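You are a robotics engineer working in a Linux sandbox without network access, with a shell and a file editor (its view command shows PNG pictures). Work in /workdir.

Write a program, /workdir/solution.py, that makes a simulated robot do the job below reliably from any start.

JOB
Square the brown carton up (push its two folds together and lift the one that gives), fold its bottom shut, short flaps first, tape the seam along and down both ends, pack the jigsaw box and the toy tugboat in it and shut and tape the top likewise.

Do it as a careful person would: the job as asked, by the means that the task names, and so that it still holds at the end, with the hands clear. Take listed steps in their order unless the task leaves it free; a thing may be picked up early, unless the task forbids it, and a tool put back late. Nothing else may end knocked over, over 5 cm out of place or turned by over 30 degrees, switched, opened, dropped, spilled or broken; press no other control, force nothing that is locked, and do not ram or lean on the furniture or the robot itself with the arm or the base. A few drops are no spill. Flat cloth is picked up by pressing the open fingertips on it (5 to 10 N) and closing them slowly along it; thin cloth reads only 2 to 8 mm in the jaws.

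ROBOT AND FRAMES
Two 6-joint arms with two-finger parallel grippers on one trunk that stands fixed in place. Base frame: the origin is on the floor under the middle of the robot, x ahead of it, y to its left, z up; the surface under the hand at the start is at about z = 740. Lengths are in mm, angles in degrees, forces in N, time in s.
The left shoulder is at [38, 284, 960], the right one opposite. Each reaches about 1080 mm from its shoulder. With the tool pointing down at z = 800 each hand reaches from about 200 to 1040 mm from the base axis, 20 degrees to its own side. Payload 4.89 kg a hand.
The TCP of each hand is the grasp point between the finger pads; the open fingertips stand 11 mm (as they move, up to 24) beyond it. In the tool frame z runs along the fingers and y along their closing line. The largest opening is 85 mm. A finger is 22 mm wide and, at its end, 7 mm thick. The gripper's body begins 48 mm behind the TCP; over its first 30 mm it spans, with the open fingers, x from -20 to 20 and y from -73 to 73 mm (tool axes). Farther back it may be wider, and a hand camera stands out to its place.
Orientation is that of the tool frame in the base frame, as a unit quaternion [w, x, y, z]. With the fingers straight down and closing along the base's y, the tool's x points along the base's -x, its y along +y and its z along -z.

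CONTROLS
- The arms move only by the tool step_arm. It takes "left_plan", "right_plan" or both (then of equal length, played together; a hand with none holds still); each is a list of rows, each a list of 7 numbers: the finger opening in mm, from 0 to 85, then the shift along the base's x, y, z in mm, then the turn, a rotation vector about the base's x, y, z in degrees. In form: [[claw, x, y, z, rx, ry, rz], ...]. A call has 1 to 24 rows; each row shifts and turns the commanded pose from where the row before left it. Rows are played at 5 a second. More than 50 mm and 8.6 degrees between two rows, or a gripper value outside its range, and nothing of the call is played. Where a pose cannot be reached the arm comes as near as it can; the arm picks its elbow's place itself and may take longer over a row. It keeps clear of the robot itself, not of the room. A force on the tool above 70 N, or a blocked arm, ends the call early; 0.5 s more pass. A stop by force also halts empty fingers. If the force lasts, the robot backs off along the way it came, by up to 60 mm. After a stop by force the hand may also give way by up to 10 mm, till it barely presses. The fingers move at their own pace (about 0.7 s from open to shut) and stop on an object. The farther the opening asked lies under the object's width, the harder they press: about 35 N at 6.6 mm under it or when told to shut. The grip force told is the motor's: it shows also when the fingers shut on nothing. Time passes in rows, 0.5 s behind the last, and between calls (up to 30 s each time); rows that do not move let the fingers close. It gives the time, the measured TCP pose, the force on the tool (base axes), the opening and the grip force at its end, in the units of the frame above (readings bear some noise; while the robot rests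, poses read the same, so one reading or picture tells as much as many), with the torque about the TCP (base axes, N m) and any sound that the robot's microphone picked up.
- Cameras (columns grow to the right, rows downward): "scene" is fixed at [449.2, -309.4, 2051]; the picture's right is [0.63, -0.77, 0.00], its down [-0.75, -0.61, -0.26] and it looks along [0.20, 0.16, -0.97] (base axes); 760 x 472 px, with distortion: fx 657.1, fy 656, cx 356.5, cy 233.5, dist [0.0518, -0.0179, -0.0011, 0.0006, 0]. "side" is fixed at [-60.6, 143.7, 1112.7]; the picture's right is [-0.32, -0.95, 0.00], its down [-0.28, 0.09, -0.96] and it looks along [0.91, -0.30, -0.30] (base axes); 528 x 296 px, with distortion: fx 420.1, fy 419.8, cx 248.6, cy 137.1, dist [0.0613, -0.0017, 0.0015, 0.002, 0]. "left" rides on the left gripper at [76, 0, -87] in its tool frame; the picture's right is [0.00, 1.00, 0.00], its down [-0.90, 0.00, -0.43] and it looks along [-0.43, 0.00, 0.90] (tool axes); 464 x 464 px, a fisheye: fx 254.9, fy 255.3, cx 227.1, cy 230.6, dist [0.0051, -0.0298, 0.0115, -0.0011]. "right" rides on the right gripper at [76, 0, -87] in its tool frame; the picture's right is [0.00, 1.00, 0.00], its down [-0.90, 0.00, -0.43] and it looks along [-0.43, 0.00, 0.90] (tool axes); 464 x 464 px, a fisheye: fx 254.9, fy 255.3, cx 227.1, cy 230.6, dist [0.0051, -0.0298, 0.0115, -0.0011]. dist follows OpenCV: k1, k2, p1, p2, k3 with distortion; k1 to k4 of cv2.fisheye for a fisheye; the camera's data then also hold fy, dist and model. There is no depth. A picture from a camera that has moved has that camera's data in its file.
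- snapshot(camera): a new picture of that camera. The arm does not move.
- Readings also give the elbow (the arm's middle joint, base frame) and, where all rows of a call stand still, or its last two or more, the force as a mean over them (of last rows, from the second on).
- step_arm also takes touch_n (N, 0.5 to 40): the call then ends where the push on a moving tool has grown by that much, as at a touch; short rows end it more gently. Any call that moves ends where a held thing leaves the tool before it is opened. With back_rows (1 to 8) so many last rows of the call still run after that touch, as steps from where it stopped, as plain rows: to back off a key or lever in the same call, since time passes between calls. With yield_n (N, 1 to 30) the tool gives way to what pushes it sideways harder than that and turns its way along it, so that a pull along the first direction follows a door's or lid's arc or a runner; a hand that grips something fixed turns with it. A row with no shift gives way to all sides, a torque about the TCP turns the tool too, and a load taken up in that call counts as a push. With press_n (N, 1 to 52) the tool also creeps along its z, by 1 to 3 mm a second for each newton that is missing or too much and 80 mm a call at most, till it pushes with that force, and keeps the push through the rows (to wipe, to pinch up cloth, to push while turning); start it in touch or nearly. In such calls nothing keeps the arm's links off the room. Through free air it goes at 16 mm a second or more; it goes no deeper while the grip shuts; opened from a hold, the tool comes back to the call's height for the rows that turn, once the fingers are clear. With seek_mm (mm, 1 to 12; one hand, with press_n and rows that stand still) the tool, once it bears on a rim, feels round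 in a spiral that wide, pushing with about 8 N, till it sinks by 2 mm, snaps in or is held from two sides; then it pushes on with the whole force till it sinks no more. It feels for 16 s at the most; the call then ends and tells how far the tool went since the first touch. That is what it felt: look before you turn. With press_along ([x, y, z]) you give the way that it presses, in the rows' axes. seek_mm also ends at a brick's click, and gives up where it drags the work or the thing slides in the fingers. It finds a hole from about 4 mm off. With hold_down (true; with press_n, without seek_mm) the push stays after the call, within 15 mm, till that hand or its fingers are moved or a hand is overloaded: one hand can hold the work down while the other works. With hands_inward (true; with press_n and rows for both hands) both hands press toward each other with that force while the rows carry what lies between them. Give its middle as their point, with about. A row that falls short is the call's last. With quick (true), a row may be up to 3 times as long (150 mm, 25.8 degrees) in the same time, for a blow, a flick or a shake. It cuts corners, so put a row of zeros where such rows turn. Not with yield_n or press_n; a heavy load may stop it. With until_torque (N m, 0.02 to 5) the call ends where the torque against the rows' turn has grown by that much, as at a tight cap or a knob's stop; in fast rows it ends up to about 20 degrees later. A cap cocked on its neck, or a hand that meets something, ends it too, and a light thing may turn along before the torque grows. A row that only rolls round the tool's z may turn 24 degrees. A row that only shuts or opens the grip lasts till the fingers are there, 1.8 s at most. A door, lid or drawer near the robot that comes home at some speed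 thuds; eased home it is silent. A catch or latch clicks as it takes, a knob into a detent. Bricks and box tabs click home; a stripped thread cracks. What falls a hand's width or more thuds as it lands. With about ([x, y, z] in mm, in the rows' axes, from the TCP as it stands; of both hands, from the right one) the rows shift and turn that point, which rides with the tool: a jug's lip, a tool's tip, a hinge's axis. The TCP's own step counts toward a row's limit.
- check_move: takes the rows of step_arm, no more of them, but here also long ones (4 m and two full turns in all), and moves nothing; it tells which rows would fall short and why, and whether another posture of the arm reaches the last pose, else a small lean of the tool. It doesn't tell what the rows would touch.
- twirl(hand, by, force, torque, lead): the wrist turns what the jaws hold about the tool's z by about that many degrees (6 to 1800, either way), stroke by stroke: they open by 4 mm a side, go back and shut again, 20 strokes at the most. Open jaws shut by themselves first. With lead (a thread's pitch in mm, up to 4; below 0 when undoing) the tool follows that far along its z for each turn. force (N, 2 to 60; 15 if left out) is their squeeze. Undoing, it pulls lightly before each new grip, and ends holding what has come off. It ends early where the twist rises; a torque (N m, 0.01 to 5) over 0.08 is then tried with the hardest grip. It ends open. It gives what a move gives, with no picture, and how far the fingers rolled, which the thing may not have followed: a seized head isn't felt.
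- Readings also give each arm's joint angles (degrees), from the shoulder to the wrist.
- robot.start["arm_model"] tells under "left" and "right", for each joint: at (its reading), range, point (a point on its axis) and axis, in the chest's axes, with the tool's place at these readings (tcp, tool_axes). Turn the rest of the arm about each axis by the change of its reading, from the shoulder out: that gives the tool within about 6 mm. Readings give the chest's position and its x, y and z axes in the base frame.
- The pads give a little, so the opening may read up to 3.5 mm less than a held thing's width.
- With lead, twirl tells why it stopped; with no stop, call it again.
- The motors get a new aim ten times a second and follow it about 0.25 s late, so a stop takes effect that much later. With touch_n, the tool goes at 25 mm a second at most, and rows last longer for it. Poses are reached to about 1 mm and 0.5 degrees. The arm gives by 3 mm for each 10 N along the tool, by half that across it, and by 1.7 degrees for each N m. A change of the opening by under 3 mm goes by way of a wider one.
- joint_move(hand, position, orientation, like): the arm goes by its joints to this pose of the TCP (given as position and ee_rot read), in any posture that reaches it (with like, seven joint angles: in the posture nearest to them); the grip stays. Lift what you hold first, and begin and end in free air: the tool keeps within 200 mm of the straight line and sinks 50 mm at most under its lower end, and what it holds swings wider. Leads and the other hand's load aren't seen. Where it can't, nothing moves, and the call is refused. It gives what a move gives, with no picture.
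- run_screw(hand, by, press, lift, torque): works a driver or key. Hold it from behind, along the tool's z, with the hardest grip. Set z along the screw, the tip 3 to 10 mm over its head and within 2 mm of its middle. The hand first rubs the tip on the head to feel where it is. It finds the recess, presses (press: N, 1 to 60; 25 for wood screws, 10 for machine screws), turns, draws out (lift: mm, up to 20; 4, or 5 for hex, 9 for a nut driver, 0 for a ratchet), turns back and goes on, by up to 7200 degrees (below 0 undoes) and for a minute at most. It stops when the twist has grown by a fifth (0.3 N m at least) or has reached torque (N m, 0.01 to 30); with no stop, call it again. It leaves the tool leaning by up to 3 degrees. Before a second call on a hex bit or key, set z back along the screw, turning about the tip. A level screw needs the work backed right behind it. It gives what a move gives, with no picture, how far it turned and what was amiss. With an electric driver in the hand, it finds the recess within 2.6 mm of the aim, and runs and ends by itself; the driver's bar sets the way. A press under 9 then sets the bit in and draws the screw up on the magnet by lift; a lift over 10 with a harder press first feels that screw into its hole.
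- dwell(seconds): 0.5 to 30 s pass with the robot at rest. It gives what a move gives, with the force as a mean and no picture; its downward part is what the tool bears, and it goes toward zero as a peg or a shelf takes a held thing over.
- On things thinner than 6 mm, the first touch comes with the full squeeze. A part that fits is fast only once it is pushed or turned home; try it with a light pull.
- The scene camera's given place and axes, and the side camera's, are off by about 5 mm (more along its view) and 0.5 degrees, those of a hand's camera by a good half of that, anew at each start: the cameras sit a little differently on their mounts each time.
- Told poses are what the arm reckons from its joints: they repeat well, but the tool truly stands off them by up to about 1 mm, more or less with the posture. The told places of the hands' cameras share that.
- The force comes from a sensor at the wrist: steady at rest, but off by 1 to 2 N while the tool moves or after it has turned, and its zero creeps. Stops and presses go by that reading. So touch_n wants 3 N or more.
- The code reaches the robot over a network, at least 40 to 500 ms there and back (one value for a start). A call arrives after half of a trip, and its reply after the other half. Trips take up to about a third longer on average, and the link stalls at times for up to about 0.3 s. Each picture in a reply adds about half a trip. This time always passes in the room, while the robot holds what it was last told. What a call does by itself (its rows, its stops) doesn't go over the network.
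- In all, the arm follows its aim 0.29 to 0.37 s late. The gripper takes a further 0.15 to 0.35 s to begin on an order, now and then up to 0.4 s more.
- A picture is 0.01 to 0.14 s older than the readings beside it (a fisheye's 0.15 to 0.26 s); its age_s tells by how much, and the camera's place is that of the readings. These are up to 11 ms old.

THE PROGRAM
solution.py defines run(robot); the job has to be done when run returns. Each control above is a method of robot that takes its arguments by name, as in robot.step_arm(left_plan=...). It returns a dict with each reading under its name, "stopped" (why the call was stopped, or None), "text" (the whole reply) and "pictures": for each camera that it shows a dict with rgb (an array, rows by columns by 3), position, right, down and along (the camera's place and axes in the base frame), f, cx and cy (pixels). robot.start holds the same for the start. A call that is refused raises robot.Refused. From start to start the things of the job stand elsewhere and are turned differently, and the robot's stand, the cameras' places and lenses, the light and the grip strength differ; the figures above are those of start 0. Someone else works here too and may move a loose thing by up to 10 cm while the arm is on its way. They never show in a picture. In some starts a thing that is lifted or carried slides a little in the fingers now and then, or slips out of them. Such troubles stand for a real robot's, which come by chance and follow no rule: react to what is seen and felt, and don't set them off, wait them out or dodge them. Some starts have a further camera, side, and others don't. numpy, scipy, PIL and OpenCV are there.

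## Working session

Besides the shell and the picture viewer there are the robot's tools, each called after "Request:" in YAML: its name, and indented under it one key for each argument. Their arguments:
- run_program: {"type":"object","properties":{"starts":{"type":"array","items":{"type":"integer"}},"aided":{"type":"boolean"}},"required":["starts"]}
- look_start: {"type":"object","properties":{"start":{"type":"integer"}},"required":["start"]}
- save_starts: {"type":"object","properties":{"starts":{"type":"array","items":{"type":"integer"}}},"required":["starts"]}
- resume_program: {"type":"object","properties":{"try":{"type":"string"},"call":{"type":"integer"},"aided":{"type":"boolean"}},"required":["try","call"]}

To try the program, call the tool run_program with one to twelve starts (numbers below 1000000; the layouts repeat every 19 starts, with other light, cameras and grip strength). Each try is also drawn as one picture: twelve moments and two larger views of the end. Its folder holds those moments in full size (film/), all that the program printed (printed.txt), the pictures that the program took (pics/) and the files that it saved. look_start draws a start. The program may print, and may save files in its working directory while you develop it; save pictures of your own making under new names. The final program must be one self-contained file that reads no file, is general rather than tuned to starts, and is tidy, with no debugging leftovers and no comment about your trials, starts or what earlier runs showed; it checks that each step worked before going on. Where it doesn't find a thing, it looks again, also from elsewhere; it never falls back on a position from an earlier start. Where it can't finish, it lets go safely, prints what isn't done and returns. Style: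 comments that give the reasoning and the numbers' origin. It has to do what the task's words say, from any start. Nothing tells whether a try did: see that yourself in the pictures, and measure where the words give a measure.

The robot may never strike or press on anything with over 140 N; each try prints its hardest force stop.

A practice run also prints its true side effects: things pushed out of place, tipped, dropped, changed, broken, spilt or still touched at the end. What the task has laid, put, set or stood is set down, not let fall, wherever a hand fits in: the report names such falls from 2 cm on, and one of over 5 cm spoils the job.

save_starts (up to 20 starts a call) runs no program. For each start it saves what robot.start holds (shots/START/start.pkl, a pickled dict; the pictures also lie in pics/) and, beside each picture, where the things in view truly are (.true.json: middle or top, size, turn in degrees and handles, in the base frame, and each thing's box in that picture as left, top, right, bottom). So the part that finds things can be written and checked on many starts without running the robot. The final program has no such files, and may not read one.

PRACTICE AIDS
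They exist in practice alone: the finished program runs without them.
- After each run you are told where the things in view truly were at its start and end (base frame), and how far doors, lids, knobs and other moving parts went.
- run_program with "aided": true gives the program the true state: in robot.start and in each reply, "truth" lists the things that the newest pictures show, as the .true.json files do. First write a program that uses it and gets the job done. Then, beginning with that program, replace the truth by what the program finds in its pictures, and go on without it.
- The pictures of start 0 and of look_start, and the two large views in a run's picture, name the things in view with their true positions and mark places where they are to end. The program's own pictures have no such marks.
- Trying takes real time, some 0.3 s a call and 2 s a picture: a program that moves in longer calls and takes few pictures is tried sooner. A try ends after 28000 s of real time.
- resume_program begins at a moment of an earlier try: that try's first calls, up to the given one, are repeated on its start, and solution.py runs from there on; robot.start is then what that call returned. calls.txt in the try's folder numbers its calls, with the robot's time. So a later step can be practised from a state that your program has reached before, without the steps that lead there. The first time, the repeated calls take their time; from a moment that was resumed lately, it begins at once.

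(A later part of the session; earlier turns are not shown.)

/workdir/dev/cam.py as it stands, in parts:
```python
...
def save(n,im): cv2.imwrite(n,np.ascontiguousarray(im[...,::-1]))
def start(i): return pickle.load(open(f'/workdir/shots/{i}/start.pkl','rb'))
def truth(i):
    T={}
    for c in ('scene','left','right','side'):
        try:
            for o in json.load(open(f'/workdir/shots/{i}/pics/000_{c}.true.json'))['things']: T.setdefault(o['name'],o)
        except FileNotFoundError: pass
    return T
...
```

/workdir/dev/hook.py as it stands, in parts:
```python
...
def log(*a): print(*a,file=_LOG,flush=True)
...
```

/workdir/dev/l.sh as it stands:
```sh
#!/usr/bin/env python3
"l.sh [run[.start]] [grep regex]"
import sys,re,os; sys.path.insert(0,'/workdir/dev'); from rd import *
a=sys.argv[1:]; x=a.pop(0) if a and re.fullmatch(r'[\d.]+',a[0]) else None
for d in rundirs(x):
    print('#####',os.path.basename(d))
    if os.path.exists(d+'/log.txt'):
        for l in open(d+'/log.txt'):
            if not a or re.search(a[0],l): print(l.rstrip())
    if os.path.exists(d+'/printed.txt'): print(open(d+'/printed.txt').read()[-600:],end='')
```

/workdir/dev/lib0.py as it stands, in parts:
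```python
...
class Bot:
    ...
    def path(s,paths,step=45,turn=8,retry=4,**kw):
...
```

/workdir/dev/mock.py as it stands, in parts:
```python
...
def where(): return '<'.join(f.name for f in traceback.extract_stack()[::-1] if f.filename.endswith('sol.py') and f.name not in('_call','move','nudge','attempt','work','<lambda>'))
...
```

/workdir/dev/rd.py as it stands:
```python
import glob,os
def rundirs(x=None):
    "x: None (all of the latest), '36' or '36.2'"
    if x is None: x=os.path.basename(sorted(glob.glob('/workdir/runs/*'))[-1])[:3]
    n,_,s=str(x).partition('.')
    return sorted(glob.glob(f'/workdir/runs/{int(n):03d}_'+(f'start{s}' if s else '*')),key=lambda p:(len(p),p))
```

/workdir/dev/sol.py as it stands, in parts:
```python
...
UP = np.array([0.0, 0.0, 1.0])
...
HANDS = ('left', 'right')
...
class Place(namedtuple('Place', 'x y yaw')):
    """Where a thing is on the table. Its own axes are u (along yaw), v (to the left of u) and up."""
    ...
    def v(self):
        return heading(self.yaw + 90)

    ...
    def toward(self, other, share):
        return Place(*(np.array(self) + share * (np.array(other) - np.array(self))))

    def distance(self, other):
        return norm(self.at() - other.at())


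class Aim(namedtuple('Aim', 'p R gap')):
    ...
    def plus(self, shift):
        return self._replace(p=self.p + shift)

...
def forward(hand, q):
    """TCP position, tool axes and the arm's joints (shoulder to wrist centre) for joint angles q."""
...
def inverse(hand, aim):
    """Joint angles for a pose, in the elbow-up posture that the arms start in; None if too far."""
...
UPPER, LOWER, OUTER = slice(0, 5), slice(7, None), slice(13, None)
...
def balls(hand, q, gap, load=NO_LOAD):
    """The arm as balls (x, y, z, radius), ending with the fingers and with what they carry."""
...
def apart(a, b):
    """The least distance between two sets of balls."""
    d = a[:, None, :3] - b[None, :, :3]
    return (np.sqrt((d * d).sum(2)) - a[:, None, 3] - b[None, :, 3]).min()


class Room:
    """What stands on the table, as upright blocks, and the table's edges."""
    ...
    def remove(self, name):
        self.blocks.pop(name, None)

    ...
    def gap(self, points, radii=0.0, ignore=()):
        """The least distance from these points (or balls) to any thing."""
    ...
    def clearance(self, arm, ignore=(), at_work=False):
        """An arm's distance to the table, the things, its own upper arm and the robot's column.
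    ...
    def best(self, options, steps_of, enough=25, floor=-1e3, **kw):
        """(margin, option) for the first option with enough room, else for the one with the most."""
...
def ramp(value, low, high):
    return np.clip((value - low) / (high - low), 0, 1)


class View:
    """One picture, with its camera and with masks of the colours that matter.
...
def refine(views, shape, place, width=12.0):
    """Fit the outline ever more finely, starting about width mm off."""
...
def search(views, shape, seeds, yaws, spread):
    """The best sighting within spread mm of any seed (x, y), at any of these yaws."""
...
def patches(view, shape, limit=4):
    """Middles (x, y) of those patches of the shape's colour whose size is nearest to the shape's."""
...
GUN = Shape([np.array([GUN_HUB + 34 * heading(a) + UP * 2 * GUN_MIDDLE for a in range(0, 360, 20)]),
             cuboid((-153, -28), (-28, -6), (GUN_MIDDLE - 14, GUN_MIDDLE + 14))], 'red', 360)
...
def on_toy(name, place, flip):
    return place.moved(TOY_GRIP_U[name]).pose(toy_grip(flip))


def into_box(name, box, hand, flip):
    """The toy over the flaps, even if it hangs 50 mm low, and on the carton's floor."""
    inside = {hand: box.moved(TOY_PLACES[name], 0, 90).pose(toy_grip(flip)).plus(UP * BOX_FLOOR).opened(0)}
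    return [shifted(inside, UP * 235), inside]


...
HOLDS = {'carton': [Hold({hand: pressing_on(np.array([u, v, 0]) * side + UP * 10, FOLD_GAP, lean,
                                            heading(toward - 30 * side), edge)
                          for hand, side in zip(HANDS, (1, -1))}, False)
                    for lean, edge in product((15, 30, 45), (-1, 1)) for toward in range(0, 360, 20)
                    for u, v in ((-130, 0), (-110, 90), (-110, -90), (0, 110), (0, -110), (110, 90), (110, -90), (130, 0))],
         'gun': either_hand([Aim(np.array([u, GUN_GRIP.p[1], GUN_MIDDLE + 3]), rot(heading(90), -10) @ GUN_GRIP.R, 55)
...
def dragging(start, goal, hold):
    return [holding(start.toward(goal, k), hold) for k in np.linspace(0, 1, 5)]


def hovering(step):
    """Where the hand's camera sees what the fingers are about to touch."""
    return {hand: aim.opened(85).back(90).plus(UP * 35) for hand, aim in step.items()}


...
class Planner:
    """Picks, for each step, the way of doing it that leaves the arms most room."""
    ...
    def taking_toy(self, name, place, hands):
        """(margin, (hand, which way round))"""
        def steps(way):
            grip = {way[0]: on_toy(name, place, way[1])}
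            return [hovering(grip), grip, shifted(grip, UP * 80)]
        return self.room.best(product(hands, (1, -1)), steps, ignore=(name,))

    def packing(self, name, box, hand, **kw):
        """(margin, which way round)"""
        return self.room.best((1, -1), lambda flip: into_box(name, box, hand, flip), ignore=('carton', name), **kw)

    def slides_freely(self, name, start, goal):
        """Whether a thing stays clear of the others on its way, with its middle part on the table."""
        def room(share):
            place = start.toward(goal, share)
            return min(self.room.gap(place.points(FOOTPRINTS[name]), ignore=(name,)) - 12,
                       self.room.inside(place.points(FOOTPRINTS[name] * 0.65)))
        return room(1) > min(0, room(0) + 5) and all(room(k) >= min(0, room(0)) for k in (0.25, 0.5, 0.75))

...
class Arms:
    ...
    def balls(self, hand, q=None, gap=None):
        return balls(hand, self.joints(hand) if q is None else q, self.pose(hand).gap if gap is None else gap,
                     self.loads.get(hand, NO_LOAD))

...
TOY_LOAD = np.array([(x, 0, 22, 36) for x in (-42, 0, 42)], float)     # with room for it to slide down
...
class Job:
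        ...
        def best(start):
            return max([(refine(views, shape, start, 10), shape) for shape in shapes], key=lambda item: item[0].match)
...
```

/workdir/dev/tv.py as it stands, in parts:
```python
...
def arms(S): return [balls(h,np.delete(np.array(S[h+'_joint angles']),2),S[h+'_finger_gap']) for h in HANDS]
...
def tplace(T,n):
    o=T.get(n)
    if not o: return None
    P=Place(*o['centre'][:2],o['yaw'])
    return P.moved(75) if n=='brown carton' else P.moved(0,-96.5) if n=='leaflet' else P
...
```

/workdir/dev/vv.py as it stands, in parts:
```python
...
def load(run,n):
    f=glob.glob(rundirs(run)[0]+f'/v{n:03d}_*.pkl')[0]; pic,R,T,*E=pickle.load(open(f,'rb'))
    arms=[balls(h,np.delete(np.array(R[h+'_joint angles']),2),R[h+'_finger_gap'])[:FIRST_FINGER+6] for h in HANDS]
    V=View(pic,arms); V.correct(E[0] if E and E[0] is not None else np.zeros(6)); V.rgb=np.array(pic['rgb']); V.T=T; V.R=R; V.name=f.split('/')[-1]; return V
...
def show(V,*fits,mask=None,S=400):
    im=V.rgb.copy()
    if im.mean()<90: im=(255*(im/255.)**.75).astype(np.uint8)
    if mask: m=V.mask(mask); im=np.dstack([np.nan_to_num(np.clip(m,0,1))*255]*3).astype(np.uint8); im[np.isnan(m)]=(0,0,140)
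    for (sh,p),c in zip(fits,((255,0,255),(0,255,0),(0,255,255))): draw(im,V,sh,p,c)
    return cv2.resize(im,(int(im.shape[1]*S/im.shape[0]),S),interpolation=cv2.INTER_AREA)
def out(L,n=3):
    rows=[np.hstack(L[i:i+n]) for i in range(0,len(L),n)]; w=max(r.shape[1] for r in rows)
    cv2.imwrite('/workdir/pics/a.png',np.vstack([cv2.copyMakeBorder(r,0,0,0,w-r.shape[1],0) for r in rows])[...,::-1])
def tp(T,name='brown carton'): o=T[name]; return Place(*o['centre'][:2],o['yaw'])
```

```bash
cd /workdir/dev; cat lay.py; cat > r1.py <<'E'
import sys,pickle,time; sys.path.insert(0,'/workdir/dev')
from sol import *
import sol
d=pickle.load(open('/workdir/runs/048_start43/ck10.pkl','rb'))
room=Room(); room.blocks,room.edges=d['room']; plan=Planner(room)
def un(v):
    if isinstance(v,tuple) and len(v)==3 and isinstance(v[0],str) and v[0]=='@': return getattr(sol,v[1])(*[un(x) for x in v[2]])
    if isinstance(v,dict): return {k:un(x) for k,x in v.items()}
    return v
J={k:un(v) for k,v in d['job'].items()}
print(J['places'])
name='jigsaw box'; P=J['places']
ways={h:plan.packing(name,P['carton'],h) for h in HANDS}; print(ways)
hands=[h for h in HANDS if ways[h][0]>10]
print(plan.taking_toy(name,P[name],hands))
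hand,flip=plan.taking_toy(name,P[name],hands)[1]
for fl in (1,-1):
    a=on_toy(name,P[name],fl).plus(UP*80); q=inverse(hand,a); print(fl,a.p.round(),q.round())
room.remove(name)
for fl in (1,-1):
    g=into_box(name,P['carton'],hand,fl)[0][hand]; print(fl,g.p.round(),inverse(hand,g).round())
a=on_toy(name,P[name],flip).plus(UP*80); g=into_box(name,P['carton'],hand,ways[hand][1])[0][hand]
q0,q1=inverse(hand,a),inverse(hand,g)
for k in np.linspace(0,1,11):
    q=q0+k*(q1-q0); b=balls(hand,q,52,TOY_LOAD); print(round(k,1),round(room.clearance(b)),round(room.gap(b[LOWER][:,:3],b[LOWER][:,3])),round(apart(b[OUTER],b[UPPER])),forward(hand,q)[0].round())
E
timeout 100 python3 r1.py; sed -n 270,280p ../runs/048_start43/calls.txt | cut -c1-200
```

```text
from tv import *
import pickle,os
def layouts():
    if os.path.exists('lay.pkl'): return pickle.load(open('lay.pkl','rb'))
    out=[]
    for i in range(19):
        S=cam.start(i); T=cam.truth(i); V=View(S['pictures']['scene'],arms(S)); d={n:tplace(T,n) for n in('brown carton','jigsaw box','toy tugboat','red tape gun')}
        C=d['brown carton']; f=search([V],FLAT_CARTON,[C.at()[:2]],[C.yaw],20).place; e=C.at()-f.at()
        L=search([V],LEAFLET,[C.at(0,0)[:2]+330*heading(a)[:2] for a in(C.yaw+60,C.yaw+120)],C.yaw+np.arange(-48,49,6),140).place
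        d['leaflet']=Place(L.x+e[0],L.y+e[1],{8:-93,16:-3}.get(i,-48))
        if d['red tape gun'] is None:
            g=search([V],GUN,patches(V,GUN),np.arange(0,360,12),45).place; d['red tape gun']=Place(g.x+e[0],g.y+e[1],g.yaw)
        if i==13: d['red tape gun']=Place(1040,-330,35)
        if i==15: d['red tape gun']=Place(960,-320,55)
        out.append({k:tuple(v) for k,v in d.items()})
    pickle.dump(out,open('lay.pkl','wb')); return out
def room_of(i):
    d={k:Place(*v) for k,v in layouts()[i].items()}; r=Room()
    r.put('jigsaw box',d['jigsaw box'],*JIGSAW.parts); r.put('toy tugboat',d['toy tugboat'],cuboid(both(54),both(23),(0,46))); r.put('gun',d['red tape gun'],*GUN_BLOCKS); r.put('leaflet',d['leaflet'],*LEAFLET_BLOCKS)
    n=d['leaflet'].v; r.edges=[(n,d['leaflet'].at()@n-468),(d['leaflet'].u,d['leaflet'].at()@d['leaflet'].u-480)]
    return r,d
if __name__=='__main__':
    import sys
    for i in map(int,sys.argv[1:]):
        r,d=room_of(i); P=Planner(r); C=d['brown carton']; t0=time.time(); sq=P.squaring(C.moved(-75)); g=on_gun(d['red tape gun'])
        gm=r.margin([{'right':g.back(80)},{'right':g},{'right':g.plus(UP*200)}],ignore=('gun',)); r.remove('gun'); res=[]
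        r.put('gun',d['red tape gun'],*GUN_BLOCKS)
        for dx,dy,yaw in product(range(-210,151,30),range(-180,211,30),range(-50,21,10)):
            b=Place(C.x+dx,C.y+dy,yaw); m=P.spot_margin(b,0)
            if m>0: res.append((round(m),round(b.x),round(b.y),yaw))
        res.sort(reverse=True); print(i,'sq %.0f gun %.0f'%(sq,gm),len(res),res[:4],'yaws',sorted({x[3] for x in res}),'%.0fs'%(time.time()-t0),flush=True)
{'carton': Place(x=np.float64(616.7744392321999), y=np.float64(-19.800185408569074), yaw=np.float64(-39.570217317848375)), 'gun': Place(x=np.float64(917.3202261709888), y=np.float64(-264.2266216273033), yaw=np.float64(51.93933627121664)), 'jigsaw box': Place(x=np.float64(519.5091101180026), y=np.float64(193.87867179041416), yaw=np.float64(-33.27708595817972)), 'toy tugboat': Place(x=np.float64(330.1576373469118), y=np.float64(168.42743347993894), yaw=np.float64(209.30511438479655))}
{'left': (np.float64(75.09892645495995), 1), 'right': (np.float64(73.92601135512768), 1)}
(np.float64(25.864834200112796), ('left', 1))
1 [520. 194. 846.] [  8.  14. 129. 156.  84. 156.]
-1 [520. 194. 846.] [ 13.  22. 108. 117.  95. -19.]
1 [ 636.  -36. 1009.] [ 32.  34.  66. 102. 104. -97.]
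-1 [ 636.  -36. 1009.] [23. 34. 65. 95. 77. 73.]
0.0 16 16 201 [520. 194. 846.]
0.1 -11 -11 229 [544. 177. 857.]
0.2 -29 -29 248 [566. 157. 869.]
0.3 -36 -36 267 [585. 136. 883.]
0.4 -36 -36 278 [601. 114. 898.]
0.5 -36 -36 288 [615.  90. 915.]
0.6 -36 -36 297 [626.  65. 932.]
0.7 -33 -33 306 [633.  40. 950.]
0.8 -16 -16 315 [637.  15. 969.]
0.9 0 0 323 [638. -11. 989.]
1.0 17 17 331 [ 636.  -36. 1009.]
270 863.1 s step_arm
271 863.2 s snapshot
272 865.1 s step_arm
273 867.9 s step_arm
274 868.0 s snapshot
275 870.5 s step_arm
276 872.2 s step_arm
277 873.2 s dwell
278 874.1 s step_arm
279 875.0 s step_arm
280 876.1 s step_arm
```

```bash
cd /workdir/dev; ./l.sh 48.54 | sed -n '/== 6/,$p' | cut -c1-190 | head -50; ls ../runs/048_start54 | tr '\n' ' '; cat t9.py; cat vv.py; cat x1.py | head -40
```

```text
== 6 tape the bottom call 151 t=484 real=552 C[681,-25,871] y1 t90 Kb=53 Fb=53 Lb=95 W=89 Rb=93
  check#157 gun True m0.74 s1.00 [1098,79,111] err[-4.8,0.4,0.7]
  check#161 gun False m0.54 s1.00 [1098,79,111] err[-4.8,0.4,0.7]
  find#174 gun [1099,80,113]
  check#179 gun False m0.86 s0.59 [1099,80,113] err[-4.4,1.1,3.2]
  find#191 gun [1099,80,113]
  check#196 gun True m0.87 s0.59 [1099,79,110] err[-4.4,0.3,0.1]
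  confirm#199 0.65/0.96
  check#204 gun False m0.52 s1.00 [1083,74,111] err[-5.8,-2.2,-0.3]
  find#209 gun [1089,78,116]
  dragged gun goal [1023,51,51] now [1089,78,116]
  check#214 gun True m0.82 s0.63 [1085,77,111] err[-4.0,0.7,0.5]
  FAIL#214 Failed('there is no way to drag the gun') drag:997 < drag:1597 < fetch:1626 < tape:1845 C[681,-25,871] y1 t90 Kb=53 Fb=53 Lb=95 W=89 Rb=93
  let go C[681,-25,871] y1 t90 Kb=53 Fb=53 Lb=95 W=89 Rb=93
== 6 tape the bottom call 220 t=729 real=775 C[681,-25,871] y1 t90 Kb=53 Fb=53 Lb=95 W=89 Rb=93
  FAIL#220 Failed('there is no way to drag the gun') drag:997 < drag:1597 < fetch:1626 < tape:1845 C[681,-25,871] y1 t90 Kb=53 Fb=53 Lb=95 W=89 Rb=93
  let go C[681,-25,871] y1 t90 Kb=53 Fb=53 Lb=95 W=89 Rb=93
== 6 tape the bottom call 223 t=735 real=782 C[681,-25,871] y1 t90 Kb=53 Fb=53 Lb=95 W=89 Rb=93
  FAIL#223 Failed('there is no way to drag the gun') drag:997 < drag:1597 < fetch:1626 < tape:1845 C[681,-25,871] y1 t90 Kb=53 Fb=53 Lb=95 W=89 Rb=93
  let go C[681,-25,871] y1 t90 Kb=53 Fb=53 Lb=95 W=89 Rb=93
== 6 tape the bottom call 226 t=741 real=789 C[681,-25,871] y1 t90 Kb=53 Fb=53 Lb=95 W=89 Rb=93
  FAIL#226 Failed('there is no way to drag the gun') drag:997 < drag:1597 < fetch:1626 < tape:1845 C[681,-25,871] y1 t90 Kb=53 Fb=53 Lb=95 W=89 Rb=93
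  let go C[681,-25,871] y1 t90 Kb=53 Fb=53 Lb=95 W=89 Rb=93
== 99 end call 230 t=747 real=797 C[681,-25,871] y1 t90 Kb=53 Fb=53 Lb=95 W=89 Rb=93
Trouble while trying to tape the bottom: there is no way to drag the gun.
Trouble while trying to tape the bottom: there is no way to drag the gun.
Trouble while trying to tape the bottom: there is no way to drag the gun.
Trouble while trying to tape the bottom: there is no way to drag the gun.
Not done: tape the bottom; tip the carton on its side; tip it upright; spread its top flaps; pack the jigsaw box; pack the toy tugboat; fold the short top flaps; fold the long top flaps; tap
calls.txt ck0.pkl ck1.pkl ck2.pkl ck3.pkl ck4.pkl ck5.pkl ck6.pkl ck99.pkl film film.png log.txt pics printed.txt solution.py v004_scene.pkl v005_scene.pkl v008_left.pkl v014_right.pkl v021_left.pkl v024_left.pkl v031_right.pkl v034_right.pkl v038_left.pkl v039_right.pkl v042_left.pkl v043_right.pkl v049_left.pkl v050_right.pkl v052_left.pkl v053_right.pkl v056_left.pkl v057_right.pkl v063_left.pkl v064_right.pkl v067_left.pkl v068_right.pkl v070_left.pkl v071_right.pkl v090_right.pkl v094_left.pkl v095_right.pkl v112_right.pkl v115_left.pkl v116_right.pkl v130_left.pkl v135_left.pkl v136_right.pkl v145_left.pkl v146_right.pkl v157_left.pkl v161_left.pkl v167_scene.pkl v171_left.pkl v179_left.pkl v184_scene.pkl v188_left.pkl v196_left.pkl v199_left.pkl v204_left.pkl v209_scene.pkl v214_left.pkl v230_scene.pkl from vv import *
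import sys
L=[]
for a in sys.argv[1:]:
    run,n=a.split(':'); V=load(run,int(n)); im=show(V,S=464); L.append(cv2.resize(im[30:400,50:420],(370,370),interpolation=cv2.INTER_AREA))
out(L,3)
"helpers to replay saved views"
from sol import *
from rd import *
import pickle,cam,time,glob
def load(run,n):
    f=glob.glob(rundirs(run)[0]+f'/v{n:03d}_*.pkl')[0]; pic,R,T,*E=pickle.load(open(f,'rb'))
    arms=[balls(h,np.delete(np.array(R[h+'_joint angles']),2),R[h+'_finger_gap'])[:FIRST_FINGER+6] for h in HANDS]
    V=View(pic,arms); V.correct(E[0] if E and E[0] is not None else np.zeros(6)); V.rgb=np.array(pic['rgb']); V.T=T; V.R=R; V.name=f.split('/')[-1]; return V
def draw(im,view,shape,place,col=(255,0,255),k=1):
    P,_=outline(shape,place,view.eye)
    for x,y in view.project(place.points(P)): cv2.circle(im,(int(x*8*k),int(y*8*k)),10,col,-1,shift=3)
def show(V,*fits,mask=None,S=400):
    im=V.rgb.copy()
    if im.mean()<90: im=(255*(im/255.)**.75).astype(np.uint8)
    if mask: m=V.mask(mask); im=np.dstack([np.nan_to_num(np.clip(m,0,1))*255]*3).astype(np.uint8); im[np.isnan(m)]=(0,0,140)
    for (sh,p),c in zip(fits,((255,0,255),(0,255,0),(0,255,255))): draw(im,V,sh,p,c)
    return cv2.resize(im,(int(im.shape[1]*S/im.shape[0]),S),interpolation=cv2.INTER_AREA)
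def out(L,n=3):
    rows=[np.hstack(L[i:i+n]) for i in range(0,len(L),n)]; w=max(r.shape[1] for r in rows)
    cv2.imwrite('/workdir/pics/a.png',np.vstack([cv2.copyMakeBorder(r,0,0,0,w-r.shape[1],0) for r in rows])[...,::-1])
def tp(T,name='brown carton'): o=T[name]; return Place(*o['centre'][:2],o['yaw'])
import pickle as _pk
def _r(v,n=0): return str(np.round(np.asarray(v,float),n).tolist()).replace(' ','')
def run(robot):
    job=Job(robot); arms=job.arms; box=Place(660,-107,22); hinge=BOTTOM_UP; arms.loads['right']=GUN_LOAD
    job.note('carton',box,standing_box(hinge))
    ro=Roller.__new__(Roller); ro.arms,ro.box,ro.hinge=arms,box,hinge; ro.error=np.array([-2.,4]); ro.u=-106
    u,h=np.array([-106,12])+ro.error-ro.give(np.array([0,7.5]),35); arms.aims['right']=arms.told['right']=rolling(box,hinge,u,h,35)
    ro.zero=arms.force('right')-(box.u*-0.4+UP*7.7)
    side=beside_seam(box,hinge,0); arms.nudge({'left':UP*30}); arms.move({'left':side.plus(UP*30)}); job.hold_down(side,24); print(arms.force('left'))
    go=ro.go; L=[]
    def g(*a,**k):
        r=go(*a,**k); rep=robot.snapshot(camera='right'); T={o['name']:o for o in rep.get('truth',[])}; G=T.get('red tape gun'); s=''
        if G:
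            d=np.array(G['centre'])-box.at(z=hinge); e=np.array(G['handles'][0])-box.at(z=hinge); s=f"gun {_r([d@box.u,d@box.v,d[2]])} handle {_r([e@box.u,e@box.v,e[2]])} y{G['yaw']} t{G['tilt']} {G['foot_top_z']}"
        p=arms.pose('right'); rr=p.p+p.R@((GUN_ROLLER-GUN_GRIP.p)@GUN_GRIP.R)-box.at(z=hinge)
        print(a[-1],'F',_r(r,1),'Tq',_r(np.array(arms.reading['right_wrist_torque'])@box.v,2),'roller',_r([rr@box.u,rr@box.v,rr[2]],1),arms.sounds,s,T.get('brown carton',{}).get('centre')); arms.sounds.clear()
        L.append(rep['pictures']['right']['rgb']); return r
    ro.go=g
    try: ro.down_near_end()
    except Failed as e: print(e)
    arms.move({'right': rolling(box, hinge, -END - 45, 40, 30)},stride=25); print(arms.sounds); arms.sounds.clear()
    L.append(robot.snapshot(camera='right')['pictures']['right']['rgb'])
    arms.nudge({'right':UP*80},stride=25); print(arms.sounds)
    L.append(robot.snapshot(camera='right')['pictures']['right']['rgb'])
    _pk.dump(L,open('L.pkl','wb'))
```

```bash
cd /workdir/dev; cat > t10.py <<'E'
from vv import *
L=[]
for n in (157,196,199,204,214): 
    V=load('48.54',n); L.append(show(V,S=400)); print(n,V.R['left_position'],V.R['left_wrist_force'],V.T['red tape gun'])
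V=load('48.54',209); L.append(show(V,S=400)[:,120:520])
out(L,3)
E
timeout 100 python3 t10.py | cut -c1-420; sed -n 196,206p ../runs/048_start54/calls.txt
```

```text
157 [966.8, 66.4, 940.5] [0.5, 2.1, 1.5] {'name': 'red tape gun', 'centre': [1103.0, 79.0, 769.0], 'size': [307.0, 125.0, 58.0], 'yaw': 110.0, 'tilt': 0, 'foot_top_z': [740.0, 798.0], 'handles': [[1150.0, -3.0, 769.0]]}
196 [1002.1, 132.5, 911.3] [0.9, -1.9, -0.3] {'name': 'red tape gun', 'centre': [1103.0, 79.0, 769.0], 'size': [307.0, 125.0, 58.0], 'yaw': 110.0, 'tilt': 0, 'foot_top_z': [740.0, 798.0], 'handles': [[1150.0, -3.0, 769.0]]}
199 [1063.9, 115.4, 827.9] [-0.8, -0.5, 0.5] {'name': 'red tape gun', 'centre': [1103.0, 79.0, 769.0], 'size': [307.0, 125.0, 58.0], 'yaw': 110.0, 'tilt': 0, 'foot_top_z': [740.0, 798.0], 'handles': [[1150.0, -3.0, 769.0]]}
204 [988.3, 132.1, 909.3] [0.1, -0.6, -0.6] {'name': 'red tape gun', 'centre': [1089.0, 76.0, 769.0], 'size': [307.0, 125.0, 58.0], 'yaw': 111.0, 'tilt': 0, 'foot_top_z': [740.0, 798.0], 'handles': [[1138.0, -5.0, 769.0]]}
214 [960.4, 70.2, 940.1] [-1.3, 3.9, 1.4] {'name': 'red tape gun', 'centre': [1089.0, 76.0, 769.0], 'size': [307.0, 125.0, 58.0], 'yaw': 111.0, 'tilt': 0, 'foot_top_z': [740.0, 798.0], 'handles': [[1138.0, -5.0, 769.0]]}
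196 655.9 s snapshot
197 657.9 s step_arm
198 660.8 s step_arm
199 660.9 s snapshot
200 663.0 s step_arm
201 665.2 s step_arm
202 666.3 s step_arm
203 668.0 s step_arm
204 668.1 s snapshot
205 673.9 s step_arm
206 679.4 s step_arm
```

View /workdir/pics/a.png

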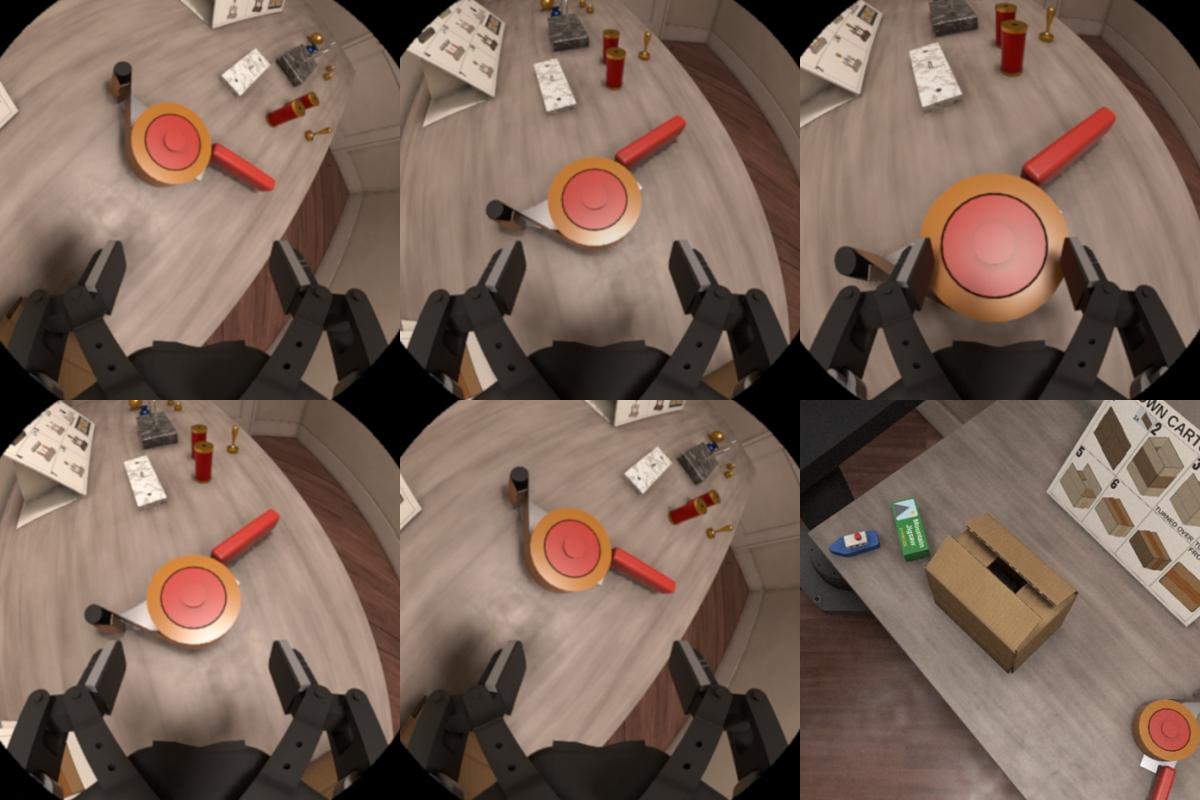

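```bash
cd /workdir/dev; cat > ck.py <<'E'
import sys,pickle,time; sys.path.insert(0,'/workdir/dev')
from sol import *
import sol
def un(v):
    if isinstance(v,tuple) and len(v)==3 and isinstance(v[0],str) and v[0]=='@': return getattr(sol,v[1])(*[un(x) for x in v[2]])
    if isinstance(v,dict): return {k:un(x) for k,x in v.items()}
    return v
def ck(run,k):
    d=pickle.load(open(f'/workdir/runs/{run}/ck{k}.pkl','rb'))
    room=Room(); room.blocks,room.edges=d['room']
    return room,{k:un(v) for k,v in d['job'].items()}
def R(v): return np.round(np.asarray(v,float)).astype(int).tolist()
E
cat > r2.py <<'E'
from ck import *
room,J=ck('048_start54',6); plan=Planner(room); P=J['places']; print({k:R(v) for k,v in P.items()}, [(R(n*100),round(o)) for n,o in room.edges], R(room.blocks['leaflet'][0][0]))
start=P['gun']; goal=Place(1023,51,51); name='gun'
for share,turn in ((1,1),(.6,1),(0,1),(0,.6),(0,.3),(1,0),(.6,0),(.35,0),(.2,0)):
    end=start.toward(goal,share)._replace(yaw=start.toward(goal,turn).yaw)
    def steps(hold):
        path=dragging(start,end,hold); return [hovering(path[0]),path[0],path[2],path[4],hovering(path[4])]
    o=[]
    for ig in (('gun',),('gun','carton'),('gun','carton','leaflet')):
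        m,h=room.best(HOLDS[name],steps,enough=100,floor=-60,ignore=ig); o.append((round(m),h and (list(h.step)[0],h.pinch,R(100*list(h.step.values())[0].R[:,2]))))
    print(share,turn,R(end),plan.slides_freely(name,start,end),o)
E
timeout 200 python3 r2.py
```

```text
{'carton': [679, 52, 1], 'gun': [1085, 77, 111], 'jigsaw box': [417, 42, 152], 'toy tugboat': [355, -68, 242]} [([5, 100, 0], -109), ([100, -3, 0], 270)] [766, 433, 784]
1 1 [1023, 51, 51] True [(-32, ('left', False, [-24, -66, -71])), (-32, ('left', False, [-24, -66, -71])), (30, ('left', False, [-28, -78, -56]))]
0.6 1 [1048, 61, 51] True [(-41, ('left', False, [-12, -70, -71])), (-41, ('left', False, [-12, -70, -71])), (20, ('left', False, [-14, -82, -56]))]
0 1 [1085, 77, 51] True [(-60, None), (-60, None), (-60, None)]
0 0.6 [1085, 77, 75] True [(-28, ('left', False, [-12, -70, -71])), (-11, ('left', False, [-12, -70, -71])), (23, ('left', False, [-28, -78, -56]))]
0 0.3 [1085, 77, 93] True [(-21, ('left', False, [-35, -61, -71])), (20, ('left', False, [-14, -82, -56])), (39, ('left', False, [-41, -72, -56]))]
1 0 [1023, 51, 111] True [(-15, ('left', False, [-54, -45, -71])), (39, ('left', False, [-28, -78, -56])), (46, ('left', False, [-72, -41, -56]))]
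0.6 0 [1048, 61, 111] True [(-11, ('left', False, [-53, -64, -56])), (39, ('left', False, [-28, -78, -56])), (48, ('left', False, [-72, -41, -56]))]
0.35 0 [1063, 68, 111] True [(-8, ('left', False, [-53, -64, -56])), (39, ('left', False, [-28, -78, -56])), (48, ('left', False, [-72, -41, -56]))]
0.2 0 [1073, 72, 111] True [(-4, ('left', False, [-45, -54, -71])), (39, ('left', False, [-28, -78, -56])), (48, ('left', False, [-72, -41, -56]))]
```

```bash
cd /workdir/dev; cat > t11.py <<'E'
from vv import *
import re,os
rows=[]
for d in sorted(glob.glob('/workdir/runs/04[48]_start*')):
    if not os.path.exists(d+'/log.txt'): continue
    run=str(int(d.split('/')[-1][:3]))+'.'+d.split('start')[-1]
    ns=[int(x) for x in re.findall(r'check#(\d+) gun',open(d+'/log.txt').read())][:2]
    sc=[int(os.path.basename(f)[1:4]) for f in sorted(glob.glob(d+'/v*_scene.pkl'))][:1]
    o=[]
    for n in sc+ns:
        V=load(run,n)
        if 'red tape gun' not in V.T: continue
        t=tp(V.T,'red tape gun'); s=''
        for lo,hi in ((.45,.75),(.35,.58),(.3,.5)):
            V.masks['red']=np.where(V.known,ramp(V.red-.5*V.yellow,lo,hi),np.nan).astype(np.float32)
            f=refine([V],GUN,t,20 if n in sc else 10); s+=f' {f.match:.2f}'
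        o.append(s+f' s{f.seen:.1f}')
    print(run,' |'.join(o))
E
timeout 200 python3 t11.py
```

```text
44.20  0.75 0.83 0.85 s1.0 | 0.74 0.82 0.85 s1.0
44.27  0.72 0.79 0.83 s1.0 | 0.72 0.78 0.82 s0.9
44.40  0.69 0.77 0.81 s0.9 | 0.67 0.75 0.78 s1.0
44.41  0.78 0.84 0.86 s1.0 | 0.78 0.84 0.86 s1.0
44.43  0.71 0.78 0.82 s0.9 | 0.72 0.79 0.83 s1.0
44.47  0.73 0.79 0.82 s0.9 | 0.73 0.80 0.82 s1.0
44.49  0.72 0.79 0.82 s0.9 | 0.71 0.78 0.81 s0.9
44.50  0.71 0.79 0.82 s0.9 | 0.71 0.79 0.82 s0.9
44.52  0.77 0.83 0.86 s0.9 | 0.76 0.83 0.86 s1.0
44.53  0.88 0.93 0.92 s1.0 | 0.65 0.73 0.76 s0.9 | 0.69 0.76 0.79 s1.0
44.56  0.76 0.83 0.85 s1.0 | 0.77 0.84 0.86 s1.0
44.6  0.76 0.83 0.85 s0.9 | 0.75 0.82 0.85 s1.0
48.20  0.76 0.82 0.85 s1.0 | 0.76 0.83 0.85 s1.0
48.43  0.72 0.78 0.81 s0.9 | 0.74 0.80 0.83 s1.0
48.46  0.72 0.79 0.83 s0.9 | 0.73 0.79 0.83 s1.0
48.54  0.72 0.86 0.85 s1.0 | 0.53 0.81 0.87 s1.0
48.57  0.75 0.81 0.84 s1.0 | 0.74 0.81 0.83 s1.0
48.6  0.76 0.83 0.85 s0.9 | 0.76 0.83 0.85 s1.0
48.60  0.76 0.82 0.84 s0.9 | 0.75 0.83 0.84 s1.0
48.61  0.75 0.82 0.85 s1.0 | 0.76 0.81 0.84 s1.0
48.64  0.88 0.92 0.92 s1.0 | 0.72 0.78 0.81 s0.9 | 0.73 0.79 0.82 s1.0
48.67  0.75 0.88 0.89 s1.0 | 0.85 0.90 0.89 s1.0
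48.70  0.75 0.82 0.84 s0.9 | 0.76 0.83 0.84 s1.0
48.74  0.73 0.80 0.84 s0.9 | 0.74 0.81 0.84 s1.0
```

```bash
cd /workdir/dev; ls ../shots | wc -l; cat > t12.py <<'E'
from tv import *
import os
for i in sorted(map(int,os.listdir('/workdir/shots')))[:60]:
    S=cam.start(i); T=cam.truth(i); V=View(S['pictures']['scene'],arms(S)); t=tplace(T,'red tape gun'); s=''
    for lo,hi in ((.45,.75),(.35,.58)):
        V.masks['red']=np.where(V.known,ramp(V.red-.5*V.yellow,lo,hi),np.nan).astype(np.float32)
        f=search([V],GUN,patches(V,GUN),np.arange(0,360,12),45)
        s+=' none' if not f else f' m{f.match:.2f} s{f.seen:.2f} d{t.distance(f.place) if t else -1:.0f} a{(np.nan_to_num(V.masks["red"])>.5).sum()}'
    print(i,s,flush=True)
E
timeout 250 python3 t12.py
```

```text
19
0  m0.87 s1.00 d12 a2257 m0.92 s1.00 d11 a2498
1  m0.87 s1.00 d17 a2464 m0.92 s1.00 d17 a2715
2  m0.90 s0.55 d9 a1708 m0.88 s0.55 d9 a1833
3  m0.85 s1.00 d-1 a2306 m0.90 s1.00 d-1 a2491
4  m0.92 s1.00 d-1 a2251 m0.94 s1.00 d-1 a2467
5  m0.42 s0.99 d-1 a1493 m0.42 s0.99 d-1 a1599
6  m0.92 s0.56 d-1 a1788 m0.86 s0.57 d-1 a1942
7  m0.78 s1.00 d-1 a2138 m0.92 s1.00 d-1 a2486
8  m0.80 s0.53 d-1 a1961 m0.66 s0.58 d-1 a2105
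9  m0.91 s1.00 d-1 a2565 m0.92 s1.00 d-1 a2756
10  m0.88 s1.00 d-1 a1774 m0.89 s1.00 d-1 a1961
11  m0.84 s1.00 d-1 a2297 m0.93 s1.00 d-1 a2653
12  m0.90 s1.00 d-1 a3727 m0.88 s1.00 d-1 a4121
13  m0.58 s0.62 d-1 a886 m0.59 s0.88 d-1 a1062
14  m0.76 s1.00 d-1 a3242 m0.89 s1.00 d-1 a3541
15  m0.46 s0.81 d-1 a1443 m0.46 s0.84 d-1 a1533
16  m0.89 s1.00 d-1 a1961 m0.92 s1.00 d-1 a2201
17  m0.64 s0.77 d-1 a1939 m0.62 s0.80 d-1 a2105
18  m0.89 s1.00 d-1 a2627 m0.93 s1.00 d-1 a2832
```

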